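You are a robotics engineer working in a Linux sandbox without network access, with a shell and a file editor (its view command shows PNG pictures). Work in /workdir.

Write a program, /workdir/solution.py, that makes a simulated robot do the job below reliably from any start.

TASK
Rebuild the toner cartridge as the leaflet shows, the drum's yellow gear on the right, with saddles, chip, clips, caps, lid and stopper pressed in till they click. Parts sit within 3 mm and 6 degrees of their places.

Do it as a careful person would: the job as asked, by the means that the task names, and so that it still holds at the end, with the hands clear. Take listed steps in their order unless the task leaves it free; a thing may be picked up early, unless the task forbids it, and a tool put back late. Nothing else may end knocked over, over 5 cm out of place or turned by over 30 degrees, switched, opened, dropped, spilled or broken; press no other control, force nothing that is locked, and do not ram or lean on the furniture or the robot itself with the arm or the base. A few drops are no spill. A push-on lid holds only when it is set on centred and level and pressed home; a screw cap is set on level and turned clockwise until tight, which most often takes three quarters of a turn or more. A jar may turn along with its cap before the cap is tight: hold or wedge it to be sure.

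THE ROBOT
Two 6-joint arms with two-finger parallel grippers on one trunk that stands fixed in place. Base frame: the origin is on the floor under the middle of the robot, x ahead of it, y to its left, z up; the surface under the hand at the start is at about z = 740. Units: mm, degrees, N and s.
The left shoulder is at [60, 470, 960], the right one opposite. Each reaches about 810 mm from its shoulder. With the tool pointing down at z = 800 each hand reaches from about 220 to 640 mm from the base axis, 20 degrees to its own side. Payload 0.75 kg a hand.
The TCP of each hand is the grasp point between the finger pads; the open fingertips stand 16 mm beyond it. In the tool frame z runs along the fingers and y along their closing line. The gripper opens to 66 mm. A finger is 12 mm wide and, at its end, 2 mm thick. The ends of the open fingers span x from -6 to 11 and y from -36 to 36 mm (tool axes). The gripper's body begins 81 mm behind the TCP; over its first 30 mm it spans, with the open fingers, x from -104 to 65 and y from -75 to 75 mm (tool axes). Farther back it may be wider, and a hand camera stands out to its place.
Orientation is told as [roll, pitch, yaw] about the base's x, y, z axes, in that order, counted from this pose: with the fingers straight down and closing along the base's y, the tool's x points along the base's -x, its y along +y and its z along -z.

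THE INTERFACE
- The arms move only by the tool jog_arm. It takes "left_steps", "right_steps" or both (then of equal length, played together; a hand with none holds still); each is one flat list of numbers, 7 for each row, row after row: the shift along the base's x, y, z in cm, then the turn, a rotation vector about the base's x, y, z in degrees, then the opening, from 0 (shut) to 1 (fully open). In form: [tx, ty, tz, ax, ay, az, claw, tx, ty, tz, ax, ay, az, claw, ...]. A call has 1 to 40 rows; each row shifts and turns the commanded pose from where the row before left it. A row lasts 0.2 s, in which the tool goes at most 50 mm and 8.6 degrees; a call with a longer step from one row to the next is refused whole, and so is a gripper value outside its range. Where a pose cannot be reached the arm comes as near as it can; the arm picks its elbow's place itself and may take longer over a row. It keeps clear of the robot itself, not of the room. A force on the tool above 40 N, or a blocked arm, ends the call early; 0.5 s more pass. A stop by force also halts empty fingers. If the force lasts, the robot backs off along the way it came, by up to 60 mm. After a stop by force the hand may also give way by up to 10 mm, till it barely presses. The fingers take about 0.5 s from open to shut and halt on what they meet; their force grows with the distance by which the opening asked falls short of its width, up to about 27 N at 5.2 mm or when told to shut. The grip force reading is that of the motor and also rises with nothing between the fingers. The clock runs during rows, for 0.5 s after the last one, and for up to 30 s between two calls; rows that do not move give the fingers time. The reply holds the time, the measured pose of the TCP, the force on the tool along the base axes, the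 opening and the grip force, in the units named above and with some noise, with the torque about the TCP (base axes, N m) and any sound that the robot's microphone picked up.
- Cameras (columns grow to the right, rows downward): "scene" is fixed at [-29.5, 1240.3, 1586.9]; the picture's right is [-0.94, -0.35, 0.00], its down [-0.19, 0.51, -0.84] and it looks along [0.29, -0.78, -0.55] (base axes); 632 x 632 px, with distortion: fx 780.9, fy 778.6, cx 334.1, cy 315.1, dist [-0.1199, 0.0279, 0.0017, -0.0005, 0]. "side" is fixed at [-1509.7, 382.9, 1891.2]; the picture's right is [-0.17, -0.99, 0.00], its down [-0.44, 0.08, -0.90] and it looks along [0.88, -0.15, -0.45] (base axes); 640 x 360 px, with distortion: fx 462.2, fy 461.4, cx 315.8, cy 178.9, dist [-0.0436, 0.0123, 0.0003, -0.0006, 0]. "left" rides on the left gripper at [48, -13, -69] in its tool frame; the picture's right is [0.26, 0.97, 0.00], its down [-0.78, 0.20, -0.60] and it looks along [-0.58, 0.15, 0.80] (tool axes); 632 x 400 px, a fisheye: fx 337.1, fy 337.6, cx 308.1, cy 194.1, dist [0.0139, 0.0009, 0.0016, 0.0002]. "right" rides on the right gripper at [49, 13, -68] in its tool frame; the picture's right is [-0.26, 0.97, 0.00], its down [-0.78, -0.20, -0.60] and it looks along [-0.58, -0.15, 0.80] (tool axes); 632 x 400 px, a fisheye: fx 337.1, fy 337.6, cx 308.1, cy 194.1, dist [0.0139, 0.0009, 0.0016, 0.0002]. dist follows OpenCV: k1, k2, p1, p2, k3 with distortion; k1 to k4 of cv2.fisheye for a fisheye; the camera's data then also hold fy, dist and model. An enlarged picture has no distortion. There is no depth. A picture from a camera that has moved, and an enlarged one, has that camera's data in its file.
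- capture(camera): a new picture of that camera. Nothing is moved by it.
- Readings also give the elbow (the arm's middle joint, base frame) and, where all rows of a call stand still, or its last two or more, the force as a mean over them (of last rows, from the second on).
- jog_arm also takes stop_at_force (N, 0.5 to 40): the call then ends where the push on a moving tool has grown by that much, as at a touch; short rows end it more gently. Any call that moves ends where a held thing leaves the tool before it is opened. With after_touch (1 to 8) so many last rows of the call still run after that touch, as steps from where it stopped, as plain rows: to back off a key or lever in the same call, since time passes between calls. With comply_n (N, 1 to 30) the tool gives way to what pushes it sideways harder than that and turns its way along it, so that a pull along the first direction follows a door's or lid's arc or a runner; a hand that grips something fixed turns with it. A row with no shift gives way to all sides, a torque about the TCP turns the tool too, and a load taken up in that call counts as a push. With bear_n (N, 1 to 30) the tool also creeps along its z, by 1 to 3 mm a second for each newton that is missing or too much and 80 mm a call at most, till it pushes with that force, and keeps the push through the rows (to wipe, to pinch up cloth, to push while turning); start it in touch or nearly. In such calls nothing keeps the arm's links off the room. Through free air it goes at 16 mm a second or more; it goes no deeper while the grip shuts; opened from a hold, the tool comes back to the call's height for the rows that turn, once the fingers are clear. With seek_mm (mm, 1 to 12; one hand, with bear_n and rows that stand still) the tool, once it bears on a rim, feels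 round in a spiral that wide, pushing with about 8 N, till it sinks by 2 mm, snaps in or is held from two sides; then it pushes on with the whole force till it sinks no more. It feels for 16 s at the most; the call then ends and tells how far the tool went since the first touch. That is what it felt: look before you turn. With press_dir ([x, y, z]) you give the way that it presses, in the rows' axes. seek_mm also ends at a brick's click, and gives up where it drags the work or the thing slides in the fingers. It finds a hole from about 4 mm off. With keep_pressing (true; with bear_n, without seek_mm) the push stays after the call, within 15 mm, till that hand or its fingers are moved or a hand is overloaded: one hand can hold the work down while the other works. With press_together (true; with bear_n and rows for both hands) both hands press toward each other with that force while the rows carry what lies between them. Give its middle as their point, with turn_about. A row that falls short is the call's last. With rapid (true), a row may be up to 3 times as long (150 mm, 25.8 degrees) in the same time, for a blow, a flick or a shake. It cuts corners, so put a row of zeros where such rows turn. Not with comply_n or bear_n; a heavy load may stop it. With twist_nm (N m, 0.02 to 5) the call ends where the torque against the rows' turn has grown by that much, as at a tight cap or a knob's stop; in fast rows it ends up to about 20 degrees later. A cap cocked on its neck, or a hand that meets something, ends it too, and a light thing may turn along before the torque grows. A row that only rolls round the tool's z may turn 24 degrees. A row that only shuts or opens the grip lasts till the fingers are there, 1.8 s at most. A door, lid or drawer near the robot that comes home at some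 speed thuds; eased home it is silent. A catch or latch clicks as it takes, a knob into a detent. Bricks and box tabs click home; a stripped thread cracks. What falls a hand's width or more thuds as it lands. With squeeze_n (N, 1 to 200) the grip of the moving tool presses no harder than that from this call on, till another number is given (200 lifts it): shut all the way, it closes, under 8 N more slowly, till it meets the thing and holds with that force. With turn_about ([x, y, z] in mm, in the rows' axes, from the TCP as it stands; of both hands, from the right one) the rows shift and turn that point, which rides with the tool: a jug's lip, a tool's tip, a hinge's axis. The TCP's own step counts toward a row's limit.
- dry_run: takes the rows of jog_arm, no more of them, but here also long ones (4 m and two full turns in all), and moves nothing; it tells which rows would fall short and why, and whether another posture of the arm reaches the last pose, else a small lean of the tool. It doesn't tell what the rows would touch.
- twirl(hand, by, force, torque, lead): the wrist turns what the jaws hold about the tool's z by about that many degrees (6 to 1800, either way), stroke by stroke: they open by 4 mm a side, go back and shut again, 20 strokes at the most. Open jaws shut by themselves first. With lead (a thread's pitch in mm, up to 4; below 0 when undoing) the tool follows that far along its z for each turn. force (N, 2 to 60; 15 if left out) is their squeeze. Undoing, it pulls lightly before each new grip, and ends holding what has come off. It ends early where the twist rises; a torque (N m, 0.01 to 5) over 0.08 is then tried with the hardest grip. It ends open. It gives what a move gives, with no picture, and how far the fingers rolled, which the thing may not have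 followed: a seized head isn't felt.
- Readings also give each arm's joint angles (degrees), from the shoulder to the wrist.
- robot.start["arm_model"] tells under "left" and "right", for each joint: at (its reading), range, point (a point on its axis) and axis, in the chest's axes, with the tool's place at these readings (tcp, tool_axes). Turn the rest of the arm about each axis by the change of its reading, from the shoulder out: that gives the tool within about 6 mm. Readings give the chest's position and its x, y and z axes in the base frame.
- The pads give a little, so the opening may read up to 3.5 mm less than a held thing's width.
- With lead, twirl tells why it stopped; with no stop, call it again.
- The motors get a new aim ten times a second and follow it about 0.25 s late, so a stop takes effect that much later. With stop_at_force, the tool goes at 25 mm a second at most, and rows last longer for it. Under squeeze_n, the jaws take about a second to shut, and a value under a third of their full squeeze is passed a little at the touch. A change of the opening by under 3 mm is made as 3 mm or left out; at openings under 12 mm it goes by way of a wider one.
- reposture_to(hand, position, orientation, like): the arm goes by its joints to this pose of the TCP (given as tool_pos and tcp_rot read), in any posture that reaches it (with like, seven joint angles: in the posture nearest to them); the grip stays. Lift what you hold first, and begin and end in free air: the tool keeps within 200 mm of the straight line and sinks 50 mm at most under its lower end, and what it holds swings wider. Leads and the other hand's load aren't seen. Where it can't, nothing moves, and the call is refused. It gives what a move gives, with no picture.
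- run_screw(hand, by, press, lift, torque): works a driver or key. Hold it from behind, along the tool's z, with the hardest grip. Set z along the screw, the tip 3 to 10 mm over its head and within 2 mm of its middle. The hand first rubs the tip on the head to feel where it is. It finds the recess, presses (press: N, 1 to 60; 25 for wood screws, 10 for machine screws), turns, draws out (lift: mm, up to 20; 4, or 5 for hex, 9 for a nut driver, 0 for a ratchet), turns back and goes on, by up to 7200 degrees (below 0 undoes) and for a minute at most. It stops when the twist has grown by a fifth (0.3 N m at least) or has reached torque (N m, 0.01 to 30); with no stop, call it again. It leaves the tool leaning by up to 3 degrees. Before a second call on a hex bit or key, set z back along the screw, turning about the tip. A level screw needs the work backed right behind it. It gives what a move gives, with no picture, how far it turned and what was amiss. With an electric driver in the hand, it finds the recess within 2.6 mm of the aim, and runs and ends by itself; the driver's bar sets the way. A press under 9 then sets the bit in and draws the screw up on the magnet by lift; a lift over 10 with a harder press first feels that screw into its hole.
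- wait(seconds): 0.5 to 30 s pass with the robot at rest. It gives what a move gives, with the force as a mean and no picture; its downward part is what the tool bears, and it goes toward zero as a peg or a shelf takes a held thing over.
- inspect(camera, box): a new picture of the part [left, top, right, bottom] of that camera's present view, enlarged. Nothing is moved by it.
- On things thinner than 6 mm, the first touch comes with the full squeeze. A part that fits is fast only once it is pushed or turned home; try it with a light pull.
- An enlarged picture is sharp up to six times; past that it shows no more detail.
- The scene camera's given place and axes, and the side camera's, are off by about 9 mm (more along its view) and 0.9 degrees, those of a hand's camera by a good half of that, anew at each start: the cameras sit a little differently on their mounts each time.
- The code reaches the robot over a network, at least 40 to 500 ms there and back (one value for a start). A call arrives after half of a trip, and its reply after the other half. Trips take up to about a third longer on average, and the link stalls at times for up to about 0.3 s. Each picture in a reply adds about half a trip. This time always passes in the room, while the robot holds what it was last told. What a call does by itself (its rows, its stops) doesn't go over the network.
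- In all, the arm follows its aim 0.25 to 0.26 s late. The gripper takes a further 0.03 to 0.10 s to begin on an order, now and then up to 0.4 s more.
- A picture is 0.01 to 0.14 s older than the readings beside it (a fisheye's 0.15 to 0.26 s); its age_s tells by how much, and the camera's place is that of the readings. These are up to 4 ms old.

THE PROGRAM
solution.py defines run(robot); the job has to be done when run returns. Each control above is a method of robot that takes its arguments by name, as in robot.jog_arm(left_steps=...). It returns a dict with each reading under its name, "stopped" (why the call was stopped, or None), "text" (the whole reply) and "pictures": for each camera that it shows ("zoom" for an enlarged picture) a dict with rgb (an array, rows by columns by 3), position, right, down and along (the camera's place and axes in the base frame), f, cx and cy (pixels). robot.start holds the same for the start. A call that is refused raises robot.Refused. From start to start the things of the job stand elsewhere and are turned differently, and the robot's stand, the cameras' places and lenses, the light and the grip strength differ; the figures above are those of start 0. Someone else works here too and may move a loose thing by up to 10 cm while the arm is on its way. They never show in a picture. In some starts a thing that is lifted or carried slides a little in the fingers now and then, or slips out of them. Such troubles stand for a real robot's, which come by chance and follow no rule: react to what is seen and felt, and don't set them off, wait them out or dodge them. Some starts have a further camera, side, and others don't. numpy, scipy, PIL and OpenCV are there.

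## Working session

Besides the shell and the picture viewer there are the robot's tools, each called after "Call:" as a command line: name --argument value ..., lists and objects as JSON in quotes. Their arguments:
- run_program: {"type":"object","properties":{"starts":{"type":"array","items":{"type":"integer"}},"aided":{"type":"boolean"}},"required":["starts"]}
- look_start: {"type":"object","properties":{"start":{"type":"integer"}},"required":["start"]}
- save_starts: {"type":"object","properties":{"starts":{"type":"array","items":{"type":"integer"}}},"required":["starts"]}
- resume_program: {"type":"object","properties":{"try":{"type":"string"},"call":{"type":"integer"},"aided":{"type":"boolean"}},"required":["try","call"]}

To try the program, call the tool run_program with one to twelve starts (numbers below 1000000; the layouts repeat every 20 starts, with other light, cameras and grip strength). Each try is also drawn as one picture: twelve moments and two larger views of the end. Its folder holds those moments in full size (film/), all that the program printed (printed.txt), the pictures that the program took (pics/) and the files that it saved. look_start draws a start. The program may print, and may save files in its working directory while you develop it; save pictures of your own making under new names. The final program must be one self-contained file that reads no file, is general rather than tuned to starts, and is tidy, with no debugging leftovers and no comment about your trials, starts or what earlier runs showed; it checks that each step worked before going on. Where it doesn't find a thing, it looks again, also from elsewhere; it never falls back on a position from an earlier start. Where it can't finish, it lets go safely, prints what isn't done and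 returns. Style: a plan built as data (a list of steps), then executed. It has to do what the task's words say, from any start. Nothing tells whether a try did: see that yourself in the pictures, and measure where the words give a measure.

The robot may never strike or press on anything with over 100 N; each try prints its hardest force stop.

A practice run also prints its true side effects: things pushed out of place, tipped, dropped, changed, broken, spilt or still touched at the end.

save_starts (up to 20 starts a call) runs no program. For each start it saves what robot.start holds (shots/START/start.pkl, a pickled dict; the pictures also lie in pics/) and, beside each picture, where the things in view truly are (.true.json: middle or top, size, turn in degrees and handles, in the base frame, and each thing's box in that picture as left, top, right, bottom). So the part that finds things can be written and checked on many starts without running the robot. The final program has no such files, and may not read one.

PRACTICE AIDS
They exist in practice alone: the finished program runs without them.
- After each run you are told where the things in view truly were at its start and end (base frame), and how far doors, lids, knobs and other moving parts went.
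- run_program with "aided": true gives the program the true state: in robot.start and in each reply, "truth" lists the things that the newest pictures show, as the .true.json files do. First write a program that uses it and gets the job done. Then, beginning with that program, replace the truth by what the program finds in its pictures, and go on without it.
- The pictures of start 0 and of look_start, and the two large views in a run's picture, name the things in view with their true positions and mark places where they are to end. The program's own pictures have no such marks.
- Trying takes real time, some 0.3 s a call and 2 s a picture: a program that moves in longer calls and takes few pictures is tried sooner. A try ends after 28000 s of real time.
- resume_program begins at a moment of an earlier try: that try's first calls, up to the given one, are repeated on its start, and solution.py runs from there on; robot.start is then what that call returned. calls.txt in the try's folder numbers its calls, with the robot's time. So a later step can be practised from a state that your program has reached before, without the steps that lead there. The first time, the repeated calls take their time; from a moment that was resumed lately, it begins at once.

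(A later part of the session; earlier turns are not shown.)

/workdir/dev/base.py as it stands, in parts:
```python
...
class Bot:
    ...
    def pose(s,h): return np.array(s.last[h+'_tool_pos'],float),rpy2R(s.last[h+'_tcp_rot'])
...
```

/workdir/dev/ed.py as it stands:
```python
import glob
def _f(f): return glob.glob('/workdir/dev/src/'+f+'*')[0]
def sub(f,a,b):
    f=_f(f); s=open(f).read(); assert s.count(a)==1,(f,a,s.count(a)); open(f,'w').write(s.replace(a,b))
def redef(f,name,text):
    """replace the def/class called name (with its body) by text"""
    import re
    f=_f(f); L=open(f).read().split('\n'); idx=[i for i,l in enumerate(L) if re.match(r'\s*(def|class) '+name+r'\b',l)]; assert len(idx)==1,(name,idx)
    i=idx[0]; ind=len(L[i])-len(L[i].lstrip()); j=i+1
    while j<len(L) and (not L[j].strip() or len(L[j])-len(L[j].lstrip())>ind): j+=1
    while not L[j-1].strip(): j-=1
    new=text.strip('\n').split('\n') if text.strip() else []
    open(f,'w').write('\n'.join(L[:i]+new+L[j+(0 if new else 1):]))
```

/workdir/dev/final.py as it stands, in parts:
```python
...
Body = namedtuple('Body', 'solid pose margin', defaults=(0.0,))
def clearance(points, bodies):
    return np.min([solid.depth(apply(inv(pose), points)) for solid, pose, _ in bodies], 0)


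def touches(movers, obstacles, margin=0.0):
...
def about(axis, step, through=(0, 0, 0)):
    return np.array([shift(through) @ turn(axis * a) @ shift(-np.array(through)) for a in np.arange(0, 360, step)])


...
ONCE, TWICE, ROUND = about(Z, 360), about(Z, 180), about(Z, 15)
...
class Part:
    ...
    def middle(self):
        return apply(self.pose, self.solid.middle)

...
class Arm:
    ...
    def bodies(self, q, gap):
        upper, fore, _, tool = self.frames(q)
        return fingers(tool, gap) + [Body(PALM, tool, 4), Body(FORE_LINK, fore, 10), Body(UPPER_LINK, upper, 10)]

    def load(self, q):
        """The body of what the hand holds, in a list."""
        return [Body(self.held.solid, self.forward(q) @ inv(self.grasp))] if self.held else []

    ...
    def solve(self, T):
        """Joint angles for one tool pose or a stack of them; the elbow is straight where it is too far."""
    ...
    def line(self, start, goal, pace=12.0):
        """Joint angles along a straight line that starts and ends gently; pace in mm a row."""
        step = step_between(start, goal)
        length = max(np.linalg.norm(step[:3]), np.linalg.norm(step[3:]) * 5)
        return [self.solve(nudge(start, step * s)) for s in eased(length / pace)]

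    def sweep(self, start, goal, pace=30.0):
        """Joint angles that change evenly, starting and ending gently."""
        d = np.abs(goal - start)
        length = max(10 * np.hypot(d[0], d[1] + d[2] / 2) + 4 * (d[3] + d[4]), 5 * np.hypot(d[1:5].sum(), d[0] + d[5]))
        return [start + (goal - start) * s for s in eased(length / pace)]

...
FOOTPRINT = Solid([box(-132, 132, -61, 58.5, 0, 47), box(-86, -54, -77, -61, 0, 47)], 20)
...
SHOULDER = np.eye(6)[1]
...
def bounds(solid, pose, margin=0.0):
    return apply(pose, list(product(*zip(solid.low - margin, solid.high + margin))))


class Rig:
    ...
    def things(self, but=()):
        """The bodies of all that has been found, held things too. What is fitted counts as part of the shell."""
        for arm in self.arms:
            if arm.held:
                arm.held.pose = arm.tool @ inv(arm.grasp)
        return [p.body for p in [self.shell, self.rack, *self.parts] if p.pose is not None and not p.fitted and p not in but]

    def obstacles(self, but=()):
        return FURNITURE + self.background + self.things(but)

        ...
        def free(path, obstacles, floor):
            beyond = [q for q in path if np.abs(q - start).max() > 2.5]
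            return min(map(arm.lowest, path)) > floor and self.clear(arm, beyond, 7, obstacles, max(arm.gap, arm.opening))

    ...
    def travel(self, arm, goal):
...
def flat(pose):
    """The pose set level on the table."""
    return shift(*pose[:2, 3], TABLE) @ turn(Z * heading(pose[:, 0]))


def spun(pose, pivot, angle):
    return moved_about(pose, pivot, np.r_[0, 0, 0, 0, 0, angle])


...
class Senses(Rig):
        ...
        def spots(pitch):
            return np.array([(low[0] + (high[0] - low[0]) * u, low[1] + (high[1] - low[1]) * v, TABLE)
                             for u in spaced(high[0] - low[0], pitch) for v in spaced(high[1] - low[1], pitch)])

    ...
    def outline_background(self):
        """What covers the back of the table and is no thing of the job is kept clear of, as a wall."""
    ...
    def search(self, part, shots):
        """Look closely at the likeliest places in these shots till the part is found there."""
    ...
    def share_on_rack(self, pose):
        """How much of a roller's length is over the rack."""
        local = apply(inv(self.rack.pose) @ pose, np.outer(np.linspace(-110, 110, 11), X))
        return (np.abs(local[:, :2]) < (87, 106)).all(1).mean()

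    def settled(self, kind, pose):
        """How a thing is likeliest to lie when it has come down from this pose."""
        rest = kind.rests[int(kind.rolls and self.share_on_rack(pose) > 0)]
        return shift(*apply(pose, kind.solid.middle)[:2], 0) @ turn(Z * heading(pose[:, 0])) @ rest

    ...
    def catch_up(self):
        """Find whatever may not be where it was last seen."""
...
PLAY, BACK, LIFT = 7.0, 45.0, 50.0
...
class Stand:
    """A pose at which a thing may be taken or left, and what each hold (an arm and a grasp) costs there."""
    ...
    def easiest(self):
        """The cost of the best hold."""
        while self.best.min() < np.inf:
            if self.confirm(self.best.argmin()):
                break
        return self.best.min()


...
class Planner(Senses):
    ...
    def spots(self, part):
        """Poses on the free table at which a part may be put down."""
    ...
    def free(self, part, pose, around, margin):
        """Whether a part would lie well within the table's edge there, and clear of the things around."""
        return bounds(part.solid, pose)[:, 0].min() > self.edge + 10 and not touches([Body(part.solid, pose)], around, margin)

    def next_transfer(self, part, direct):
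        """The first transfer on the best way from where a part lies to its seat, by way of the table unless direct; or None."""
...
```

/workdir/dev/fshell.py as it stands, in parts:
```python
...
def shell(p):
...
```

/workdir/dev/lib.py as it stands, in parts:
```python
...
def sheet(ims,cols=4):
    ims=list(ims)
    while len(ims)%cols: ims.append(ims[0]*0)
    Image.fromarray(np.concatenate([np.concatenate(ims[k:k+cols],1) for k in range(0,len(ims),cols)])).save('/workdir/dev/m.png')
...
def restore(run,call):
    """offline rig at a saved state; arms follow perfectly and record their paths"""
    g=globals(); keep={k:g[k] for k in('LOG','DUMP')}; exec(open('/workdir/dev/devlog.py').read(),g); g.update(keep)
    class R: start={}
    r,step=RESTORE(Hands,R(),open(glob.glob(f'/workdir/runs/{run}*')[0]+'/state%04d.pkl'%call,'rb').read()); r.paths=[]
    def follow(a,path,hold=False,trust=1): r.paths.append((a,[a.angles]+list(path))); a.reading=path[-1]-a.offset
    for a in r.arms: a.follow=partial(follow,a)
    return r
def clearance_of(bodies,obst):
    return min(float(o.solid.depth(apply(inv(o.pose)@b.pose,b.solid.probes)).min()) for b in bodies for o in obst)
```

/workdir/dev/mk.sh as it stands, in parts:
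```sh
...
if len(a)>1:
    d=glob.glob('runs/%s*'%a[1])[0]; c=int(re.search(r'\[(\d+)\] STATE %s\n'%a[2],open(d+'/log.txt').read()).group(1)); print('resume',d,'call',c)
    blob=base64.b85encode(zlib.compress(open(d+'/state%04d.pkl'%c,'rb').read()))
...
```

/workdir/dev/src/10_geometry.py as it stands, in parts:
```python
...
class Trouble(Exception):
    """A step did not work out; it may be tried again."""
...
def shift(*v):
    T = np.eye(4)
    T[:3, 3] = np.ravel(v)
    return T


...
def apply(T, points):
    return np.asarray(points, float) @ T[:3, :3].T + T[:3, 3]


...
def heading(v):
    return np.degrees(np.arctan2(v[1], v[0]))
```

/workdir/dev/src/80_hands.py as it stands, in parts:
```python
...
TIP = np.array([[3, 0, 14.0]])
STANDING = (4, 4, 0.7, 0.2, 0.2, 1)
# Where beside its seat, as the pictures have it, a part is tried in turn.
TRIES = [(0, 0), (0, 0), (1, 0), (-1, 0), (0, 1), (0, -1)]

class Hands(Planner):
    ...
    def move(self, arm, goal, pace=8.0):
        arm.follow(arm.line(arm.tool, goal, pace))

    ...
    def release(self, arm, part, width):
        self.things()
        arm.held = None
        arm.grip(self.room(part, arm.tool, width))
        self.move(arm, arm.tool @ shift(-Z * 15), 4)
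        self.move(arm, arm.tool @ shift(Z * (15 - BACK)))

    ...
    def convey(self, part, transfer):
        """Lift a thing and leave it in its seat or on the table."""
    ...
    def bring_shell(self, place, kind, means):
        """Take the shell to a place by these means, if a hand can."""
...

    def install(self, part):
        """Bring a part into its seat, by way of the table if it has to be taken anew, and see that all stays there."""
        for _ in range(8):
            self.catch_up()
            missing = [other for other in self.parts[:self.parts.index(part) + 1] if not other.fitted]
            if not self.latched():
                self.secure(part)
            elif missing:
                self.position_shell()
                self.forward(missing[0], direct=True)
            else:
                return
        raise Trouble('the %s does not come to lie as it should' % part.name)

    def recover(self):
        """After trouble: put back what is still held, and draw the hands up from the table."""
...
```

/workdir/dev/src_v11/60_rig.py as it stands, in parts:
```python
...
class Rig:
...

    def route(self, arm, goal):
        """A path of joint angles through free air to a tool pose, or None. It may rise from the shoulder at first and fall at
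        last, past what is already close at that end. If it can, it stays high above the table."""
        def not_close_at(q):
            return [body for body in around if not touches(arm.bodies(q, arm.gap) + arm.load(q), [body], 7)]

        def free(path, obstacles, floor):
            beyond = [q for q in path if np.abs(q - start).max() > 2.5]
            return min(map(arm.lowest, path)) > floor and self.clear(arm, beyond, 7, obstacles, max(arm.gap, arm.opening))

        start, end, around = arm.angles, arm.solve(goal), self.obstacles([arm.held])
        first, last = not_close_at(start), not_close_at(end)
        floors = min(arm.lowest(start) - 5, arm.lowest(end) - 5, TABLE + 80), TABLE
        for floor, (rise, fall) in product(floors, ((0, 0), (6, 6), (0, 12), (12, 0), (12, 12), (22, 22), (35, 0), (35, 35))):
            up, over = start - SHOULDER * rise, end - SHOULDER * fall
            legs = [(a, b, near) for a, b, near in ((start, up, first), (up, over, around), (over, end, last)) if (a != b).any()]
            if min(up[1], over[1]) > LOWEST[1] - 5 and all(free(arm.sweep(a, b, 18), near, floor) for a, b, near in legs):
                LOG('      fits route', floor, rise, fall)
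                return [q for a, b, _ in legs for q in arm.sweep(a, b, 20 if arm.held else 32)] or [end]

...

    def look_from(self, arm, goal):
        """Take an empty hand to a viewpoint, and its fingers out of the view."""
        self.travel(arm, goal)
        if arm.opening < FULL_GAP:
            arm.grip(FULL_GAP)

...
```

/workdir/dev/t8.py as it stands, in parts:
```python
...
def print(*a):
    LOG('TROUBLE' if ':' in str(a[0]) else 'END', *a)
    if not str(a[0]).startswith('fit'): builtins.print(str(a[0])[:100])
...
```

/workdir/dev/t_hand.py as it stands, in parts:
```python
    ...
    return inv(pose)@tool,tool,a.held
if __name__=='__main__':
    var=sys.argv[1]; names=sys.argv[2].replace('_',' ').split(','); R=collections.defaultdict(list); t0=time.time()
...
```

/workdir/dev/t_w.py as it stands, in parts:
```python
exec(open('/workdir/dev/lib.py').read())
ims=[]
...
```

```bash
cd /workdir; cp -r dev/src dev/src_v12; cat > dev/t_dead.py <<'EOF'
"""dead ends after a part has been moved by up to 10 cm: t_dead.py seed count [near]"""
exec(open('/workdir/dev/lib.py').read())
import re as _re
VERB=_o.environ.get('V')
if not VERB:
    def LOG(*a): pass
def mock(r):
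    ev=r.events=[]
    for a in r.arms:
        def command(aims,turning=True,a=a): a.aim=aims[-1]; a.reading=aims[-1]-a.offset
        def grip(o,a=a): a.opening=a.gap=o
        def follow(path,hold=False,trust=1,a=a): a.aim=path[-1]; a.reading=path[-1]-a.offset; a.gap=a.gap if a.held else a.opening
        a.command,a.grip,a.follow=command,grip,follow; a.aim=a.angles; a.held=None
    truth_={}
    def close_on(arm,part,width): arm.gap=width; arm.opening=0
    def insert(part,t):
        r.travel(t.arm,shift(Z*LIFT)@t.end@t.grasp); r.move(t.arm,t.end@t.grasp); r.release(t.arm,part,t.width); part.fitted=True; r.sounds+=['snap']*(part.push>0); ev.append('insert '+part.name)
    def locate(part):
        if part.pose is None: part.pose=truth_[part]
        part.sure=True
    def find_shell(): r.shell.pose=flat(r.shell.pose); r.shell.sure=True
    fw,rk,pd,dg=r.forward,r.rake,r.put_down,r.drag
    def forward(part,direct): truth_[part]=part.pose; return fw(part,direct)
    def rake(part,ways):
        ok=rk(part,ways); truth_[part]=part.pose; ev.append('rake %s %s'%(part.name,ok)); return ok
    def put_down(part,t): pd(part,t); truth_[part]=part.pose; ev.append('put '+part.name)
    def drag(part,t): dg(part,t); ev.append('drag')
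    r.last_look=lambda *a:None; r.check_grasp=lambda *a:None
    r.close_on,r.insert,r.locate,r.find_shell,r.forward,r.rake,r.put_down,r.drag=close_on,insert,locate,find_shell,forward,rake,put_down,drag
    r.robot.Refused=KeyError
def states():
    out=[]
    for d in sorted(glob.glob('/workdir/runs/05[346]_*')):
        out+=[(d.split('/')[-1],int(c),int(s)) for c,s in _re.findall(r'\[(\d+)\] STATE (\d+)',open(d+'/log.txt').read()) if 2<=int(s)<=16]
    return out
def case(seed,near):
    rng=np.random.default_rng(seed); S=states(); run,call,step=S[rng.integers(len(S))]
    r=restore(run,call); mock(r); r.catch_up(); part=r.parts[step-2]; r.place=r.shell.pose
    for _ in range(3000):
        d=rng.uniform(20,100); a=rng.uniform(0,6.283); pose=shift(d*np.cos(a),d*np.sin(a),0)@spun(part.pose,part.middle,rng.uniform(-25,25))
        if part.kind.rolls: pose=r.settled(part.kind,pose)
        around=r.things([part]+[r.rack]*part.kind.rolls)+r.background
        b=[Body(part.solid,pose)]
        if part.kind.rolls and 0<r.share_on_rack(pose)<.75: continue
        if bounds(part.solid,pose)[:,0].min()>r.edge and not touches(b,around+[Body(FOOTPRINT,r.shell.pose)],1) and not touches(around[:-1],b,1) and (not near or touches(b,around,near)): break
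    else: return None
    part.pose=pose
    return r,part,(run,call,step)
if __name__=='__main__':
    seeds=range(int(sys.argv[1]),int(sys.argv[1])+int(sys.argv[2])); near=float(sys.argv[3]) if len(sys.argv)>3 else 0
    for seed in seeds:
        c=case(seed,near)
        if not c: continue
        r,part,where=c; at=part.middle.round(); t0=time.time(); tr=[]
        for attempt in range(4):
            try:
                if attempt: r.recover()
                r.install(part); break
            except Trouble as e: tr.append(str(e)[:45])
        else: tr.append('DEAD')
        print(seed,where,part.name,at,'%.0fs'%(time.time()-t0),r.events,tr,flush=True)
EOF
export OMP_NUM_THREADS=1 OPENBLAS_NUM_THREADS=1; (timeout 500 python3 dev/t_dead.py 0 150 12 > dev/o0.txt 2>&1 &) ; timeout 500 python3 dev/t_dead.py 1000 150 12 > dev/o1.txt 2>&1; cat dev/o0.txt dev/o1.txt | wc -l; grep -h 'DEAD\|Error' dev/o0.txt dev/o1.txt | cut -c1-220; tail -3 dev/o0.txt | cut -c1-200
```

```text
89
9 ('054_start127', 405, 4) blue saddle [370. 180. 746.] 118s ['rake blue saddle False', 'rake blue saddle False', 'rake blue saddle False', 'rake blue saddle False'] ['no grasp takes the blue saddle from where it ', 'no 
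13 ('056_start148', 919, 16) cover [ 690. -312.  745.] 2s [] ['there is no free way for the right arm', 'there is no free way for the right arm', 'there is no free way for the right arm', 'there is no free way for the ri
23 ('053_start113', 146, 2) chip [430. -19. 744.] 186s ['rake chip False', 'rake chip False', 'rake chip False', 'rake chip False'] ['no grasp takes the chip from where it lies to', 'no grasp takes the chip from where it
1004 ('056_start139', 149, 2) chip [323. 139. 744.] 181s ['put stopper', 'put cap', 'put clip', 'put clip', 'drag', 'rake chip False', 'rake chip False', 'rake chip False', 'rake chip False'] ['no grasp takes the chip fr
1015 ('054_start133', 498, 7) drum [705. 275. 752.] 4s ['rake drum False', 'rake drum False', 'rake drum False', 'rake drum False'] ['no grasp takes the drum from where it lies to', 'no grasp takes the drum from where it
1021 ('053_start120', 899, 16) cover [ 681. -230.  745.] 3s ['rake cover False', 'rake cover False', 'rake cover False', 'rake cover False', 'rake cover False', 'rake cover False', 'rake cover False', 'rake cover False']
1022 ('056_start148', 508, 7) drum [659. 274. 752.] 3s [] ['there is no free way for the left arm', 'there is no free way for the left arm', 'there is no free way for the left arm', 'there is no free way for the left arm
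1031 ('056_start148', 919, 16) cover [ 730. -345.  745.] 4s [] ['there is no free way for the right arm', 'there is no free way for the right arm', 'there is no free way for the right arm', 'there is no free way for the 
1033 ('054_start134', 415, 6) developer roller [691. 312. 747.] 3s ['rake developer roller False', 'rake developer roller False', 'rake developer roller False', 'rake developer roller False'] ['no grasp takes the develop
1054 ('053_start143', 495, 7) drum [690. 317. 752.] 3s [] ['there is no free way for the left arm', 'there is no free way for the left arm', 'there is no free way for the left arm', 'there is no free way for the left arm
28 ('056_start136', 413, 6) developer roller [490. 355. 747.] 2s ['insert developer roller'] []
29 ('056_start158', 349, 3) white saddle [356. 135. 746.] 9s ['put white saddle', 'insert white saddle'] []
30 ('053_start116', 154, 2) chip [309.  59. 744.] 15s ['put chip', 'put blue saddle', 'drag', 'insert chip'] []
```

```bash
cd /workdir; python3 - <<'PY'
s=open('dev/t_dead.py').read()
s=s.replace("        part.sure=True\n    def find_shell","        part.sure=True; r.outline_background()\n    def find_shell")
s=s.replace("    part.pose=pose\n    return r,part","    part.pose=pose; r.outline_background()\n    return r,part")
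s=s.replace("seeds=range(int(sys.argv[1]),int(sys.argv[1])+int(sys.argv[2]));","seeds=[int(x) for x in sys.argv[1].split(',')] if sys.argv[2]=='-' else range(int(sys.argv[1]),int(sys.argv[1])+int(sys.argv[2]));")
open('dev/t_dead.py','w').write(s)
PY
cat > dev/t_d2.py <<'EOF'
import sys; A=sys.argv[1:]; sys.argv=['x']; __name__='x'
exec(open('/workdir/dev/t_dead.py').read())
ims=[]
for seed in map(int,A):
    r,part,where=case(seed,12); im=np.full((400,600,3),255,'u1')
    def uv(P): return np.c_[300-P[:,1]/2,(900-P[:,0])/2].round().astype('i4')
    for b in r.background+r.things():
        for p in b.solid.pieces:
            P=apply(b.pose,np.r_[p.a,p.b]); cv2.polylines(im,[cv2.convexHull(uv(P))],True,(255,0,0) if b.solid is part.solid else (0,0,0),1)
    cv2.line(im,(0,int(900-r.edge)//2),(600,int(900-r.edge)//2),(0,0,255)); cv2.putText(im,'%d %s'%(seed,part.name),(3,390),0,.5,(255,0,255)); ims.append(im)
sheet(ims,2)
EOF
export OMP_NUM_THREADS=1 OPENBLAS_NUM_THREADS=1; python3 dev/t_d2.py 13 1015 1021 1022 1031 1033 1054 23; V=1 python3 dev/t_dead.py 13,1022,1031,1054 - 12 2>&1 | cut -c1-200
```

```text
background {-270: 710, -240: 690, -210: 690, -180: 690, -150: 690, -120: 690, -90: 690, -60: 690, -30: 690, 0: 690, 30: 690, 60: 670, 90: 670, 120: 670}
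plan cover 1.3 R(689,-311,up2)23°w48=0.7 R(396,-11,up2)23°w48=0.6
      fits route 820.0 0 0
      fits route 778.48 0 0
  take cover right 60 [0. 0. 0. 0. 0. 0.]
    approach 1 0.0
    close in 0.0 [0. 0. 0.]
    gripped 48 48 [ 0.  0.  0.  0. -0. -0.]
      fits route 784.81 22 22
13 ('056_start148', 919, 16) cover [ 690. -312.  745.] 1s ['insert cover'] []
background {-280: 710, -250: 690, -220: 690, -190: 690, -160: 690, -130: 690, -100: 690, -70: 690, -40: 690, -10: 690, 20: 690, 50: 670, 80: 670, 110: 670}
plan drum 0.5 L(658,274,up2)21°w24=0.2 L(389,-8,up2)21°w24=0.3
      fits route 820.0 0 0
      fits route 772.31 0 0
  take drum left 36 [0. 0. 0. 0. 0. 0.]
    approach 1 0.0
    close in -0.0 [ 0.  0. -0.]
    gripped 24 24 [ 0.  0. -0.  0.  0.  0.]
      fits route 785.0 12 0
1022 ('056_start148', 508, 7) drum [659. 274. 752.] 1s ['insert drum'] []
background {-270: 710, -240: 690, -210: 690, -180: 690, -150: 690, -120: 690, -90: 690, -60: 690, -30: 690, 0: 690, 30: 690, 60: 670, 90: 670, 120: 670}
plan cover 5.32 R(730,-344,up2)30°w48=2.8 R(396,-11,up2)30°w48=2.6
      fits route 820.0 0 0
      fits route 775.47 0 0
  take cover right 57 [0. 0. 0. 0. 0. 0.]
    approach 1 0.0
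    close in 0.0 [0. 0. 0.]
    gripped 48 48 [0. 0. 0. 0. 0. 0.]
      fits route 784.81 35 35
1031 ('056_start148', 919, 16) cover [ 730. -345.  745.] 2s ['insert cover'] []
background {-240: 750, -210: 650, -180: 650, -150: 650, -120: 650, -90: 650, -60: 650, -30: 650, 0: 650, 30: 650, 60: 650, 90: 650, 120: 650, 150: 650}
plan drum 0.78 L(690,316,up2)21°w24=0.4 L(404,4,up2)21°w24=0.4
      fits route 820.0 0 0
      fits route 772.31 0 0
  take drum left 36 [0. 0. 0. 0. 0. 0.]
    approach 1 0.0
    close in -0.0 [ 0. -0. -0.]
    gripped 24 24 [ 0. -0. -0. -0.  0. -0.]
background {-240: 750, -210: 650, -180: 650, -150: 650, -120: 650, -90: 650, -60: 650, -30: 650, 0: 650, 30: 650, 60: 650, 90: 650, 120: 650, 150: 650}
plan drum 1.34 L(690,316,up2)21°w24=0.3 L(404,4,up2)12°w24=1.0
      fits route 777.44 0 0
  take drum left 36 [0. 0. 0. 0. 0. 0.]
    approach 1 0.0
    close in -0.0 [-0.  0. -0.]
    gripped 24 24 [ 0.  0. -0.  0.  0. -0.]
background {-240: 750, -210: 650, -180: 650, -150: 650, -120: 650, -90: 650, -60: 650, -30: 650, 0: 650, 30: 650, 60: 650, 90: 650, 120: 650, 150: 650}
plan drum 1.62 L(690,316,up2)21°w24=0.7 L(404,4,up2)21°w24=0.9
      fits route 777.44 0 0
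  take drum left 36 [0. 0. 0. 0. 0. 0.]
    approach 1 0.0
    close in -0.0 [ 0. -0.  0.]
    gripped 24 24 [ 0. -0.  0. -0. -0.  0.]
background {-240: 750, -210: 650, -180: 650, -150: 650, -120: 650, -90: 650, -60: 650, -30: 650, 0: 650, 30: 650, 60: 650, 90: 650, 120: 650, 150: 650}
plan drum 1.89 L(690,316,up2)21°w24=1.2 L(404,4,up2)21°w24=0.7
      fits route 777.44 0 0
  take drum left 36 [0. 0. 0. 0. 0. 0.]
    approach 1 0.0
    close in -0.0 [ 0.  0. -0.]
    gripped 24 24 [ 0.  0. -0. -0.  0.  0.]
1054 ('053_start143', 495, 7) drum [690. 317. 752.] 3s [] ['there is no free way for the left arm', 'there is no free way for the left arm', 'there is no free way for the left arm', 'there is no free 
```

View /workdir/dev/m.png

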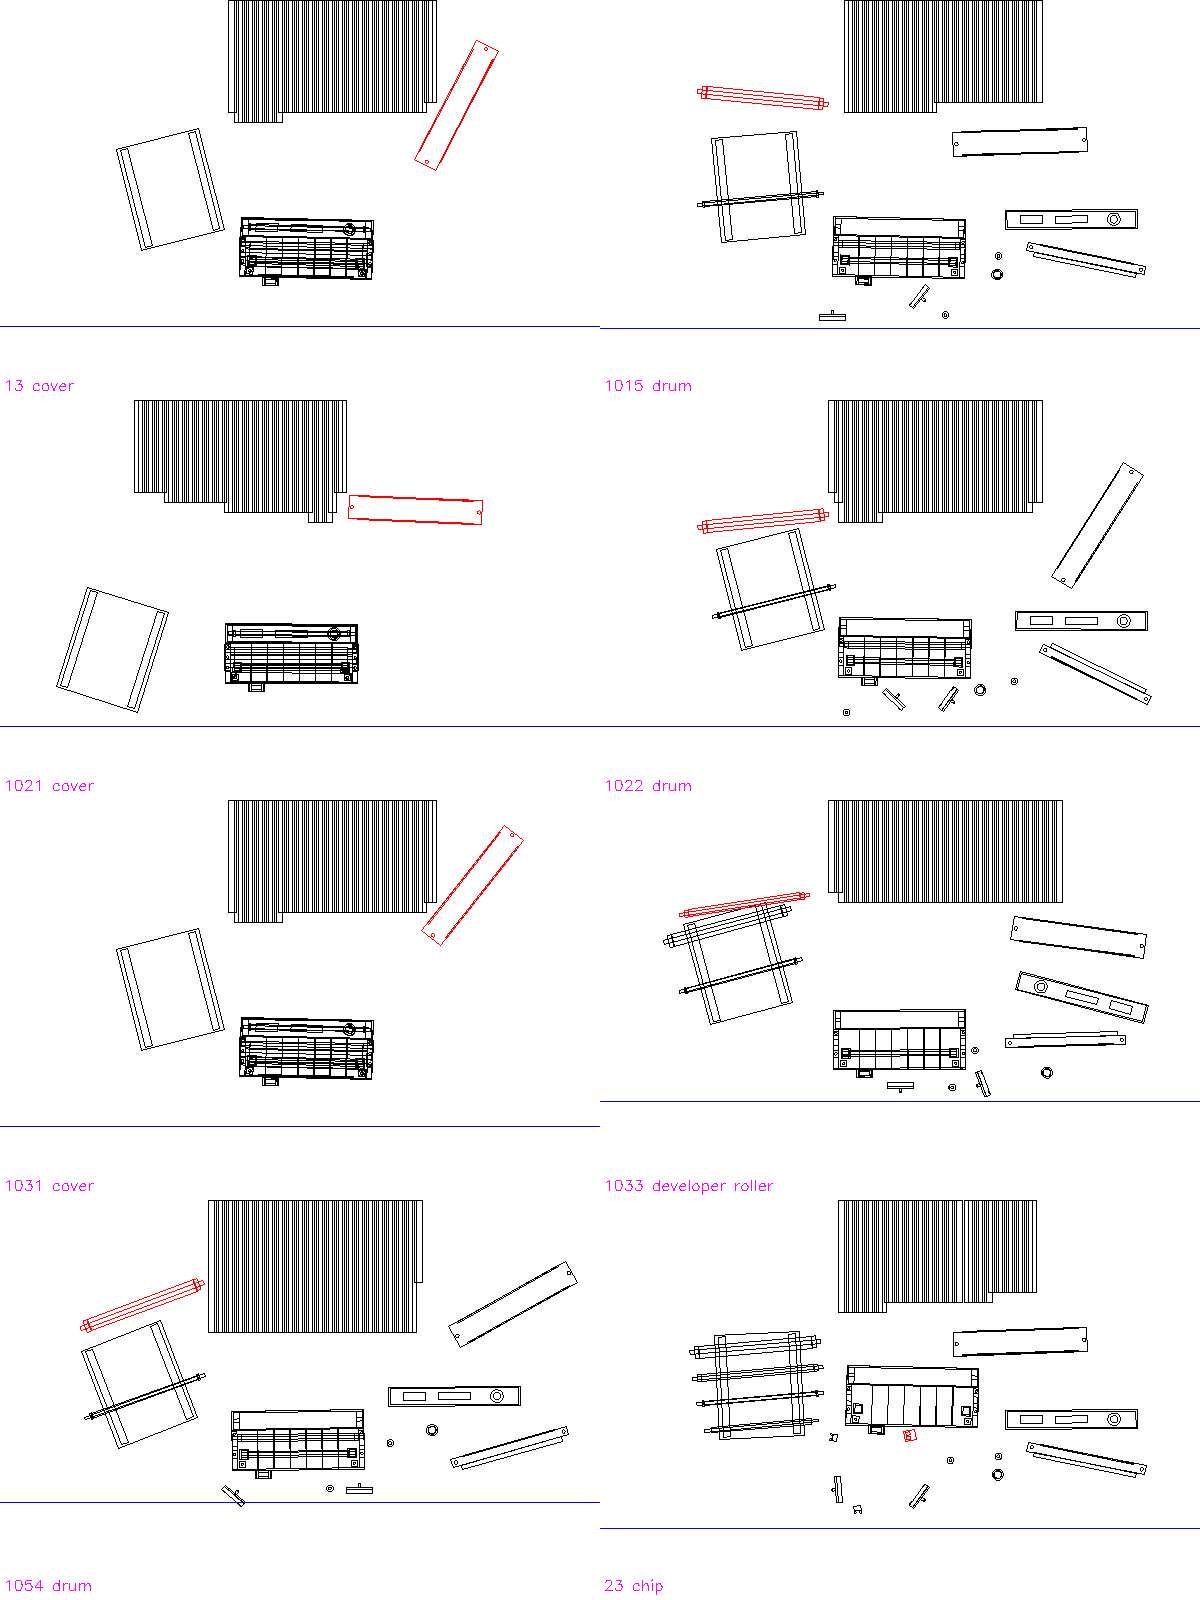

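```bash
cd /workdir; cat > dev/t_d3.py <<'EOF'
import sys; A=sys.argv[1:]; sys.argv=['x']; __name__='x'
exec(open('/workdir/dev/t_dead.py').read())
r,part,where=case(1054,12)
try: r.install(part)
except Trouble as e: print(e)
arm=r.arms[0]; t=r.under_way[1]; goal=shift(Z*LIFT)@t.end@t.grasp
start,end=arm.angles,arm.solve(goal); print(start,end); around=r.obstacles([part])
for rise,fall in ((0,0),(12,12),(22,22),(35,0),(35,35)):
    up,over=start-SHOULDER*rise,end-SHOULDER*fall
    for a,b in ((start,up),(up,over),(over,end)):
        P=arm.sweep(a,b,18)
        print(rise,fall,[ (round(min(clearance_of(arm.load(q),[o]) for q in P)),round(min(clearance_of(arm.bodies(q,24),[o]) for q in P))) for o in around[:4]], round(min(clearance_of(arm.load(q),arm.bodies(q,24)[3:]) for q in P)))
EOF
export OMP_NUM_THREADS=1 OPENBLAS_NUM_THREADS=1; python3 dev/t_d3.py; grep -ah 'TROUBLE.*not where it was' -A12 runs/05[0-6]*/log.txt | grep -a 'TROUBLE' | sed 's/.*: the //' | sort | uniq -c
```

```text
there is no free way for the left arm
[ 14.27  54.43  52.34  -6.22  52.65 -53.68] [ 57.29  38.88  77.16 -17.08  47.92 -23.71]
0 0 [(50, 53), (469, 104), (21, 38), (10, 38)] 119
0 0 [(50, 53), (224, 104), (21, 38), (-8, 9)] 109
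0 0 [(75, 78), (224, 124), (347, 317), (231, 223)] 109
12 12 [(52, 55), (469, 104), (5, 36), (5, 38)] 119
12 12 [(174, 187), (233, 119), (5, 44), (-8, 25)] 109
12 12 [(75, 78), (224, 124), (340, 316), (231, 223)] 109
22 22 [(51, 54), (469, 104), (5, 36), (5, 38)] 119
22 22 [(263, 232), (228, 132), (51, 57), (51, 52)] 109
22 22 [(75, 78), (224, 124), (340, 316), (231, 223)] 109
35 0 [(51, 54), (455, 104), (5, 36), (5, 38)] 119
35 0 [(75, 78), (224, 124), (103, 112), (67, 73)] 109
35 0 [(75, 78), (224, 124), (347, 317), (231, 223)] 109
35 35 [(51, 54), (455, 104), (5, 36), (5, 38)] 119
35 35 [(373, 249), (273, 149), (147, 178), (148, 184)] 109
35 35 [(75, 78), (224, 124), (340, 316), (231, 223)] 109
      3 blue saddle is not where it was
      5 cap is not where it was
      2 chip is not where it was
      1 clip is not where it was
      8 lid is not where it was
      2 white saddle is not where it was
      1 wiper is not where it was
```

View /workdir/start0/pics/000_scene.png

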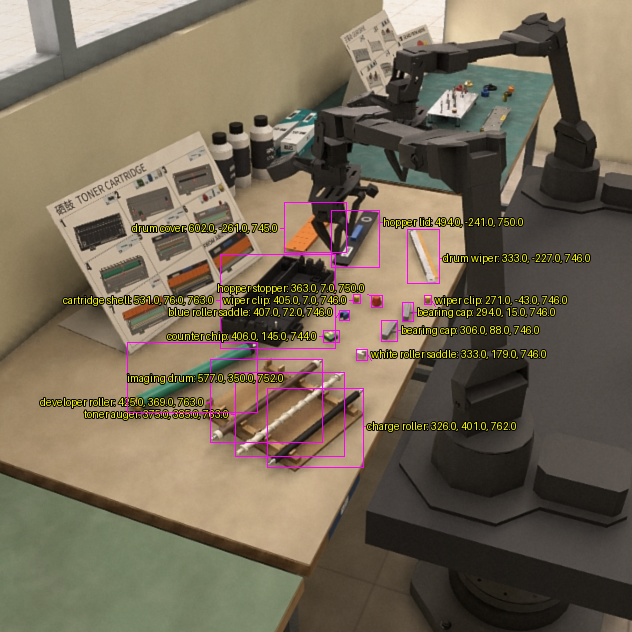

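```bash
cd /workdir; cat > dev/t_d3.py <<'EOF'
import sys; A=sys.argv[1:]; sys.argv=['x']; __name__='x'
exec(open('/workdir/dev/t_dead.py').read())
for seed in map(int,A):
    r,part,where=case(seed,12); around=r.obstacles([part])
    st=Stand(r.arms,part.kind,part.pose,around); n0=np.isfinite(st.best).sum(); e=st.easiest()
    print(seed,part.name,heading(part.pose[:,0]).round(),'reachable',n0,'easiest',e,'spots',len(r.spots(part)))
    for k,name in enumerate(['table','platform','back','background']):
        print('  without',name,Stand(r.arms,part.kind,part.pose,around[:k]+around[k+1:]).easiest())
    print('  without rack',Stand(r.arms,part.kind,part.pose,r.obstacles([part,r.rack])).easiest())
EOF
export OMP_NUM_THREADS=1 OPENBLAS_NUM_THREADS=1; python3 dev/t_d3.py 1015 1021 1033; V=1 python3 dev/t_dead.py 1015,1021,1033 - 12 2>&1 | cut -c1-200 | grep -v background
```

```text
1015 drum -96.0 reachable 0 easiest inf spots 30
  without table inf
  without platform inf
  without back inf
  without background inf
  without rack inf
1021 cover 88.0 reachable 0 easiest inf spots 52
  without table inf
  without platform inf
  without back inf
  without background inf
  without rack inf
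1033 developer roller 99.0 reachable 0 easiest inf spots 27
  without table inf
  without platform inf
  without back inf
  without background inf
  without rack inf
plan drum inf 
plan drum inf 
plan drum inf 
plan drum inf 
1015 ('054_start133', 498, 7) drum [705. 275. 752.] 4s ['rake drum False', 'rake drum False', 'rake drum False', 'rake drum False'] ['no grasp takes the drum from where it lies to', 'no grasp takes th
plan cover inf 
plan cover inf 
plan cover inf 
plan cover inf 
1021 ('053_start120', 899, 16) cover [ 681. -230.  745.] 3s ['rake cover False', 'rake cover False', 'rake cover False', 'rake cover False', 'rake cover False', 'rake cover False', 'rake cover False',
plan developer roller inf 
plan developer roller inf 
plan developer roller inf 
plan developer roller inf 
1033 ('054_start134', 415, 6) developer roller [691. 312. 747.] 3s ['rake developer roller False', 'rake developer roller False', 'rake developer roller False', 'rake developer roller False'] ['no gra
```

```bash
cd /workdir; python3 - <<'PY'
import glob,re,numpy as np
for d in sorted(glob.glob('runs/04[2-9]*')+glob.glob('runs/05[0-6]*')):
    try: L=open(d+'/log.txt',errors='ignore').read().split('\n')
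    except: continue
    for i,l in enumerate(L):
        m=re.search(r'TROUBLE.*: the (.*) is not where it was',l)
        if m and m.group(1)!='shell':
            n=m.group(1); old=[re.search(r'plan %s \S+ [LR]\((-?\d+),(-?\d+)'%n,x) for x in L[max(0,i-12):i]]; old=[o for o in old if o]
            new=[re.search(r'plan %s \S+ [LR]\((-?\d+),(-?\d+)'%n,x) for x in L[i:i+150]]; new=[o for o in new if o]
            if old and new:
                a,b=np.array(old[-1].groups(),float),np.array(new[0].groups(),float); print(d[5:],n,a,b,round(np.linalg.norm(a-b)))
PY
```

```text
042_start46 cap [ 256. -118.] [ 304. -191.] 87
042_start47 cap [314.  41.] [384.  20.] 73
042_start52 white saddle [263.  81.] [310. 123.] 63
043_start56 blue saddle [325.  39.] [249.  80.] 86
044_start69 cap [396.  -5.] [461.  11.] 67
044_start70 clip [318. 177.] [389. 160.] 73
044_start71 drum [604. 419.] [585. 412.] 20
044_start78 developer roller [660. 591.] [639. 592.] 21
046_start74 clip [ 399. -149.] [ 383. -235.] 87
046_start81 cap [ 291. -119.] [ 300. -202.] 83
046_start82 white saddle [271. -56.] [303.  -4.] 61
049_start110 white saddle [457. 216.] [512. 143.] 91
049_start84 cap [388. 176.] [388. 177.] 1
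049_start87 cap [314.  40.] [380.  94.] 85
049_start89 chip [368. -87.] [ 404. -144.] 67
049_start91 drum [605. 420.] [586. 412.] 21
050_start107 blue saddle [339. 216.] [396. 194.] 61
050_start92 blue saddle [423.  91.] [334.  84.] 89
050_start96 white saddle [303. 121.] [331.  35.] 90
051_start109 cap [ 393. -223.] [ 326. -293.] 97
053_start113 blue saddle [265.  27.] [295.  27.] 30
053_start115 chip [393.  42.] [365. -17.] 65
053_start122 white saddle [328.  10.] [375. -54.] 79
054_start124 lid [ 491. -299.] [ 566. -289.] 76
054_start126 cap [ 331. -132.] [406. -75.] 94
054_start127 lid [ 417. -251.] [ 395. -341.] 93
054_start135 lid [ 459. -261.] [ 379. -184.] 111
054_start135 lid [ 386. -181.] [ 383. -184.] 4
054_start135 lid [ 383. -184.] [ 383. -183.] 1
054_start135 lid [ 383. -183.] [ 383. -184.] 1
054_start135 lid [ 383. -184.] [ 382. -184.] 1
054_start135 wiper [ 396. -286.] [ 370. -296.] 28
054_start135 clip [ 356. -213.] [ 328. -220.] 29
055_start135 lid [ 459. -261.] [ 387. -179.] 109
056_start136 chip [257. -27.] [278.  60.] 89
056_start150 cap [321.  97.] [349.  32.] 71
```

```bash
cd /workdir; python3 - <<'PY'
exec(open('/workdir/dev/ed.py').read())
s=open('dev/src/80_hands.py').read(); i=s.index('    def forward'); print(s[i:s.index('    def install')])
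i=s.index('    def rake'); print(s[i:s.index('    def forward')])
s=open('dev/src/60_rig.py').read(); i=s.index('    def route'); print(s[i:s.index('    def look_from')])
PY
```

```text
    def forward(self, part, direct):
        """Bring a part one move nearer to its seat. A long flat one that is hard to get at is first drawn toward the robot,
        and any that the fingers cannot take where it lies is pushed into the open."""
        long_and_flat = part.kind.long and not part.kind.rolls
        if long_and_flat and Stand(self.arms, part.kind, part.pose, self.obstacles([part])).easiest() > 4:
            if self.rake(part, [-np.sign(part.pose[0, 1]) * part.pose[:3, 1]]):
                return
        if transfer := self.next_transfer(part, direct):
            self.convey(part, transfer)
            return
        ways = about(Z, 30)[:, :3, 0]
        if not self.rake(part, ways[np.argsort(-clearance(part.middle + 55 * ways, self.things([part])))]):
            part.pose, part.sure = None, False
            raise Trouble('no grasp takes the %s from where it lies to its place' % part.name)

    def bring_shell(self, place, kind, means):
        """Take the shell to a place by these means, if a hand can."""
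        shell, around = self.shell, self.obstacles([self.shell])
        start, end = (Stand(self.arms, kind, pose, around + [Body(shell.solid, pose)]) for pose in (shell.pose, place))
        start.shun(shell.failed)
        _, chain = cheapest_chain(start, [], end, True)
        LOG('bring shell', _, shell.pose[:3, 3], place[:3, 3])
        if chain:
            means(shell, self.transfer_of(kind, chain)._replace(final=False))
            self.find_shell()

    def position_shell(self):
        """Have the shell at its workplace, after clearing its way."""
        self.place = self.workplace()
        if self.place is not self.shell.pose:
            for part in self.parts * 2:
                if not part.fitted and touches([part.body], self.track(self.place), 10):
                    self.forward(part, direct=False)
                    self.catch_up()
            stopover = self.stopover(self.place)
            self.bring_shell(stopover, self.shell.kind, self.drag)
            if stopover is not self.place:
                self.bring_shell(self.place, HANGING_SHELL, self.convey)
            self.place = self.shell.pose


    def rake(self, part, ways):
        """Push a part over the table with the shut fingertips, the first of these ways that is free; whether that was done."""
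        around, others = self.obstacles([part]), self.things([part]) + self.background
        for way, length, lean, yaw, arm in product(ways, (70, 40), (20, 30, 40, 0), TWICE, self.arms):
            behind = part.middle - way * (20 + ((part.middle - apply(part.pose, part.solid.corners)) @ way).max())
            hold = turn(np.cross(Z, way) * lean) @ turn(Z * heading(way)) @ yaw @ DOWN @ shift(-3, 0, -16)
            start = shift(*behind[:2], TABLE + 2 + lean / 12) @ hold
            stroke = np.array([shift(way * far + Z * high) @ start
                               for far, high in ((0, LIFT), (0, 0), (length + 12, 0), (length, LIFT))])
            if (all(self.free(part, shift(way * far) @ part.pose, others, margin) for far, margin in ((length, 10), (20, 0)))
                    and arm.strain(stroke).max() < np.inf and self.clear(arm, list(arm.solve(stroke)), 1, around, 0)
                    and not touches(fingers(start, 0), [part.body], 2)):
                LOG('rake', part.name, way, length, lean, arm.hand)
                self.park(arm.twin)
                self.doubt_around(part, 15)
                arm.opening = 0
                self.travel(arm, stroke[3])
                self.move(arm, stroke[0])
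                arm.approach(shift(Z * 12) @ start, -Z, TIP, 3)
                self.close_in(arm, start, -Z)
                arm.follow(arm.line(start, stroke[2], 4), trust=0)
                LOG('  raked', step_between(stroke[2], arm.tool))
                self.move(arm, stroke[3])
                part.pose = shift(way * length) @ part.pose
                return True
        return False


    def route(self, arm, goal):
        """A path of joint angles through free air to a tool pose, or None. It may rise from the shoulder at first and fall at
        last, past what is already close at that end. If it can, it stays high above the table."""
        def not_close_at(q):
            return [body for body in around if not touches(arm.bodies(q, arm.gap) + arm.load(q), [body], 7)]

        def free(path, obstacles, floor):
            beyond = [q for q in path if np.abs(q - start).max() > 2.5]
            return min(map(arm.lowest, path)) > floor and self.clear(arm, beyond, 7, obstacles, max(arm.gap, arm.opening))

        start, end, around = arm.angles, arm.solve(goal), self.obstacles([arm.held])
        first, last = not_close_at(start), not_close_at(end)
        floors = min(arm.lowest(start) - 5, arm.lowest(end) - 5, TABLE + 80), TABLE
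        for floor, (rise, fall) in product(floors, ((0, 0), (6, 6), (0, 12), (12, 0), (12, 12), (22, 22), (35, 0), (35, 35))):
            up, over = start - SHOULDER * rise, end - SHOULDER * fall
            legs = [(a, b, near) for a, b, near in ((start, up, first), (up, over, around), (over, end, last)) if (a != b).any()]
            if min(up[1], over[1]) > LOWEST[1] - 5 and all(free(arm.sweep(a, b, 18), near, floor) for a, b, near in legs):
                LOG('      fits route', floor, rise, fall)
                return [q for a, b, _ in legs for q in arm.sweep(a, b, 20 if arm.held else 32)] or [end]

    def travel(self, arm, goal):
        path = self.route(arm, goal)
        if path is None and not self.parked(arm.twin):
            self.park(arm.twin)
            path = self.route(arm, goal)
        if path is None:
            raise Trouble('there is no free way for the %s arm' % arm.hand)
        arm.follow(path)
```

```bash
cd /workdir; python3 - <<'PY'
exec(open('/workdir/dev/ed.py').read())
redef('80','forward','''
    def make_room(self, part):
        """Slide the shell away from a part that lies close by it, or else take a neighbour away; whether that was done."""
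        shell, others = self.shell, self.things([part, self.shell])
        if touches([part.body], [Body(FOOTPRINT, shell.pose)], 30):
            places = [shift(way * length) @ shell.pose for way in COMPASS for length in (45, 25)]
            places.sort(key=lambda place: -clearance(part.middle[None], [Body(FOOTPRINT, place)])[0])
            for place in places[:10]:
                track = self.track(place)[1:]
                if (not touches([part.body, *others], track, 1) and self.free(shell, place, self.background, 15)
                        and self.bring_shell(place, shell.kind, self.drag)):
                    return True
        for other in self.parts:
            if other is not part and not other.fitted and touches([other.body], [part.body], 25):
                if transfer := self.next_transfer(other, direct=False):
                    self.convey(other, transfer)
                    return True
        return False

    def forward(self, part, direct):
        """Bring a part one move nearer to its seat. A long flat one that is hard to get at is first drawn toward the robot.
        Any that the fingers cannot take where it lies is pushed into the open, or room is made for it."""
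        long_and_flat = part.kind.long and not part.kind.rolls
        if long_and_flat and Stand(self.arms, part.kind, part.pose, self.obstacles([part])).easiest() > 4:
            if self.rake(part, [-np.sign(part.pose[0, 1]) * part.pose[:3, 1]]):
                return
        transfer = self.next_transfer(part, direct)
        if not transfer:
            if self.rake(part, COMPASS[np.argsort(-clearance(part.middle + 55 * COMPASS, self.things([part])))]):
                return
            transfer = self.make_room(part) and self.next_transfer(part, direct=False)
        if not transfer:
            part.pose, part.sure = None, False
            raise Trouble('no grasp takes the %s from where it lies to its place' % part.name)
        self.convey(part, transfer)
''')
sub('80','''        """Take the shell to a place by these means, if a hand can."""''','''        """Take the shell to a place by these means; whether a hand could."""''')
sub('80','''            self.find_shell()

    def position_shell''','''            self.find_shell()
        return bool(chain)

    def position_shell''')
sub('80','''STANDING = (4, 4, 0.7, 0.2, 0.2, 1)
''','''STANDING = (4, 4, 0.7, 0.2, 0.2, 1)
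COMPASS = about(Z, 30)[:, :3, 0]
''')
sub('80','(20, 30, 40, 0), TWICE','(20, 30, 40, 0, 55), TWICE')
PY
export OMP_NUM_THREADS=1 OPENBLAS_NUM_THREADS=1; (timeout 550 python3 dev/t_dead.py 9,23,1015,1021 - 12 > dev/o0.txt 2>&1 &) ; timeout 550 python3 dev/t_dead.py 1004,1033,1054 - 12 > dev/o1.txt 2>&1; sleep 20; cat dev/o0.txt dev/o1.txt | cut -c1-260
```

```text
9 ('054_start127', 405, 4) blue saddle [370. 180. 746.] 30s ['rake blue saddle False', 'drag', 'put blue saddle', 'insert blue saddle'] []
23 ('053_start113', 146, 2) chip [430. -19. 744.] 57s ['rake chip False', 'drag', 'put chip', 'put blue saddle', 'put developer roller', 'put auger', 'put cap', 'put clip', 'put cover', 'drag', 'insert chip'] []
1015 ('054_start133', 498, 7) drum [705. 275. 752.] 4s ['rake drum False', 'rake drum False', 'rake drum False', 'rake drum False'] ['no grasp takes the drum from where it lies to', 'no grasp takes the drum from where it lies to', 'no grasp takes the drum from
1021 ('053_start120', 899, 16) cover [ 681. -230.  745.] 1s ['rake cover False', 'rake cover True', 'insert cover'] []
1004 ('056_start139', 149, 2) chip [323. 139. 744.] 300s ['put stopper', 'put cap', 'put clip', 'put clip', 'drag', 'rake chip False', 'drag', 'drag', 'rake chip False', 'drag', 'drag', 'rake chip False', 'drag', 'drag', 'rake chip False', 'drag'] ['no grasp t
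1033 ('054_start134', 415, 6) developer roller [691. 312. 747.] 5s ['rake developer roller False', 'put drum', 'rake developer roller False', 'rake developer roller False', 'rake developer roller False'] ['no grasp takes the developer roller from wher', 'no gr
1054 ('053_start143', 495, 7) drum [690. 317. 752.] 3s [] ['there is no free way for the left arm', 'there is no free way for the left arm', 'there is no free way for the left arm', 'there is no free way for the left arm', 'DEAD']
```

```bash
cd /workdir; cat > dev/t_d3.py <<'EOF'
import sys; A=sys.argv[1:]; sys.argv=['x']; __name__='x'
exec(open('/workdir/dev/t_dead.py').read())
def plan_view(r,part=None,text=''):
    im=np.full((400,600,3),255,'u1')
    def uv(P): return np.c_[300-P[:,1]/1.6,(780-P[:,0])/1.6].round().astype('i4')
    for b in r.background+r.things():
        for p in b.solid.pieces:
            P=apply(b.pose,np.r_[p.a,p.b]); cv2.polylines(im,[cv2.convexHull(uv(P))],True,(255,0,0) if part and b.solid is part.solid else (0,0,0),1)
    y=int((780-r.edge)/1.6); cv2.line(im,(0,y),(600,y),(0,0,255)); cv2.putText(im,text,(3,390),0,.5,(255,0,255)); return im
if A:
  r,part,where=case(int(A[0]),12); ims=[plan_view(r,part)]
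  mr=r.make_room
  def make_room(p):
    ims.append(plan_view(r,p)); ok=mr(p); ims.append(plan_view(r,p))
    st=Stand(r.arms,p.kind,p.pose,r.obstacles([p])); print(np.isfinite(st.best).sum(),st.easiest(),heading(p.pose[:,0]),len(r.spots(p)),r.edge); sheet(ims,2); return ok
  r.make_room=make_room
  try: r.install(part)
  except Trouble as e: print(e)
EOF
export OMP_NUM_THREADS=1 OPENBLAS_NUM_THREADS=1; V=1 python3 dev/t_d3.py 1004 | grep -v '^  \|backgr' | cut -c1-200
```

```text
plan stopper 1.99 R(349,-23,up2)0°w16=0.1 R(392,-150,up2)0°w16=0.2 R(392,-150,up2)7°w16=0.2 R(443,-55,up2)7°w16=0.1
plan cap 5.12 L(395,175,up0)0°w52=0.1 L(335,219,up0)0°w52=0.1 L(335,219,up0)38°w52=1.1 L(396,157,up2)52°w52=2.3
plan clip 1.91 L(434,84,up2)0°w13=0.1 L(392,210,up2)0°w13=0.2 L(392,210,up2)0°w13=0.2 L(356,142,up2)0°w13=0.1
plan clip 1.8 R(342,-67,up2)0°w13=0.1 R(302,-60,up2)0°w13=0.1 R(302,-60,up2)0°w13=0.1 R(356,-82,up2)0°w13=0.1
bring shell 0.04 [537.24  80.48 740.  ] [405.  30. 740.]
plan chip inf 
bring shell 0.0 [405.  30. 740.] [450.  30. 740.]
183 inf 178.54799194903066 720 244.0
plan chip inf 
no grasp takes the chip from where it lies to its place
```

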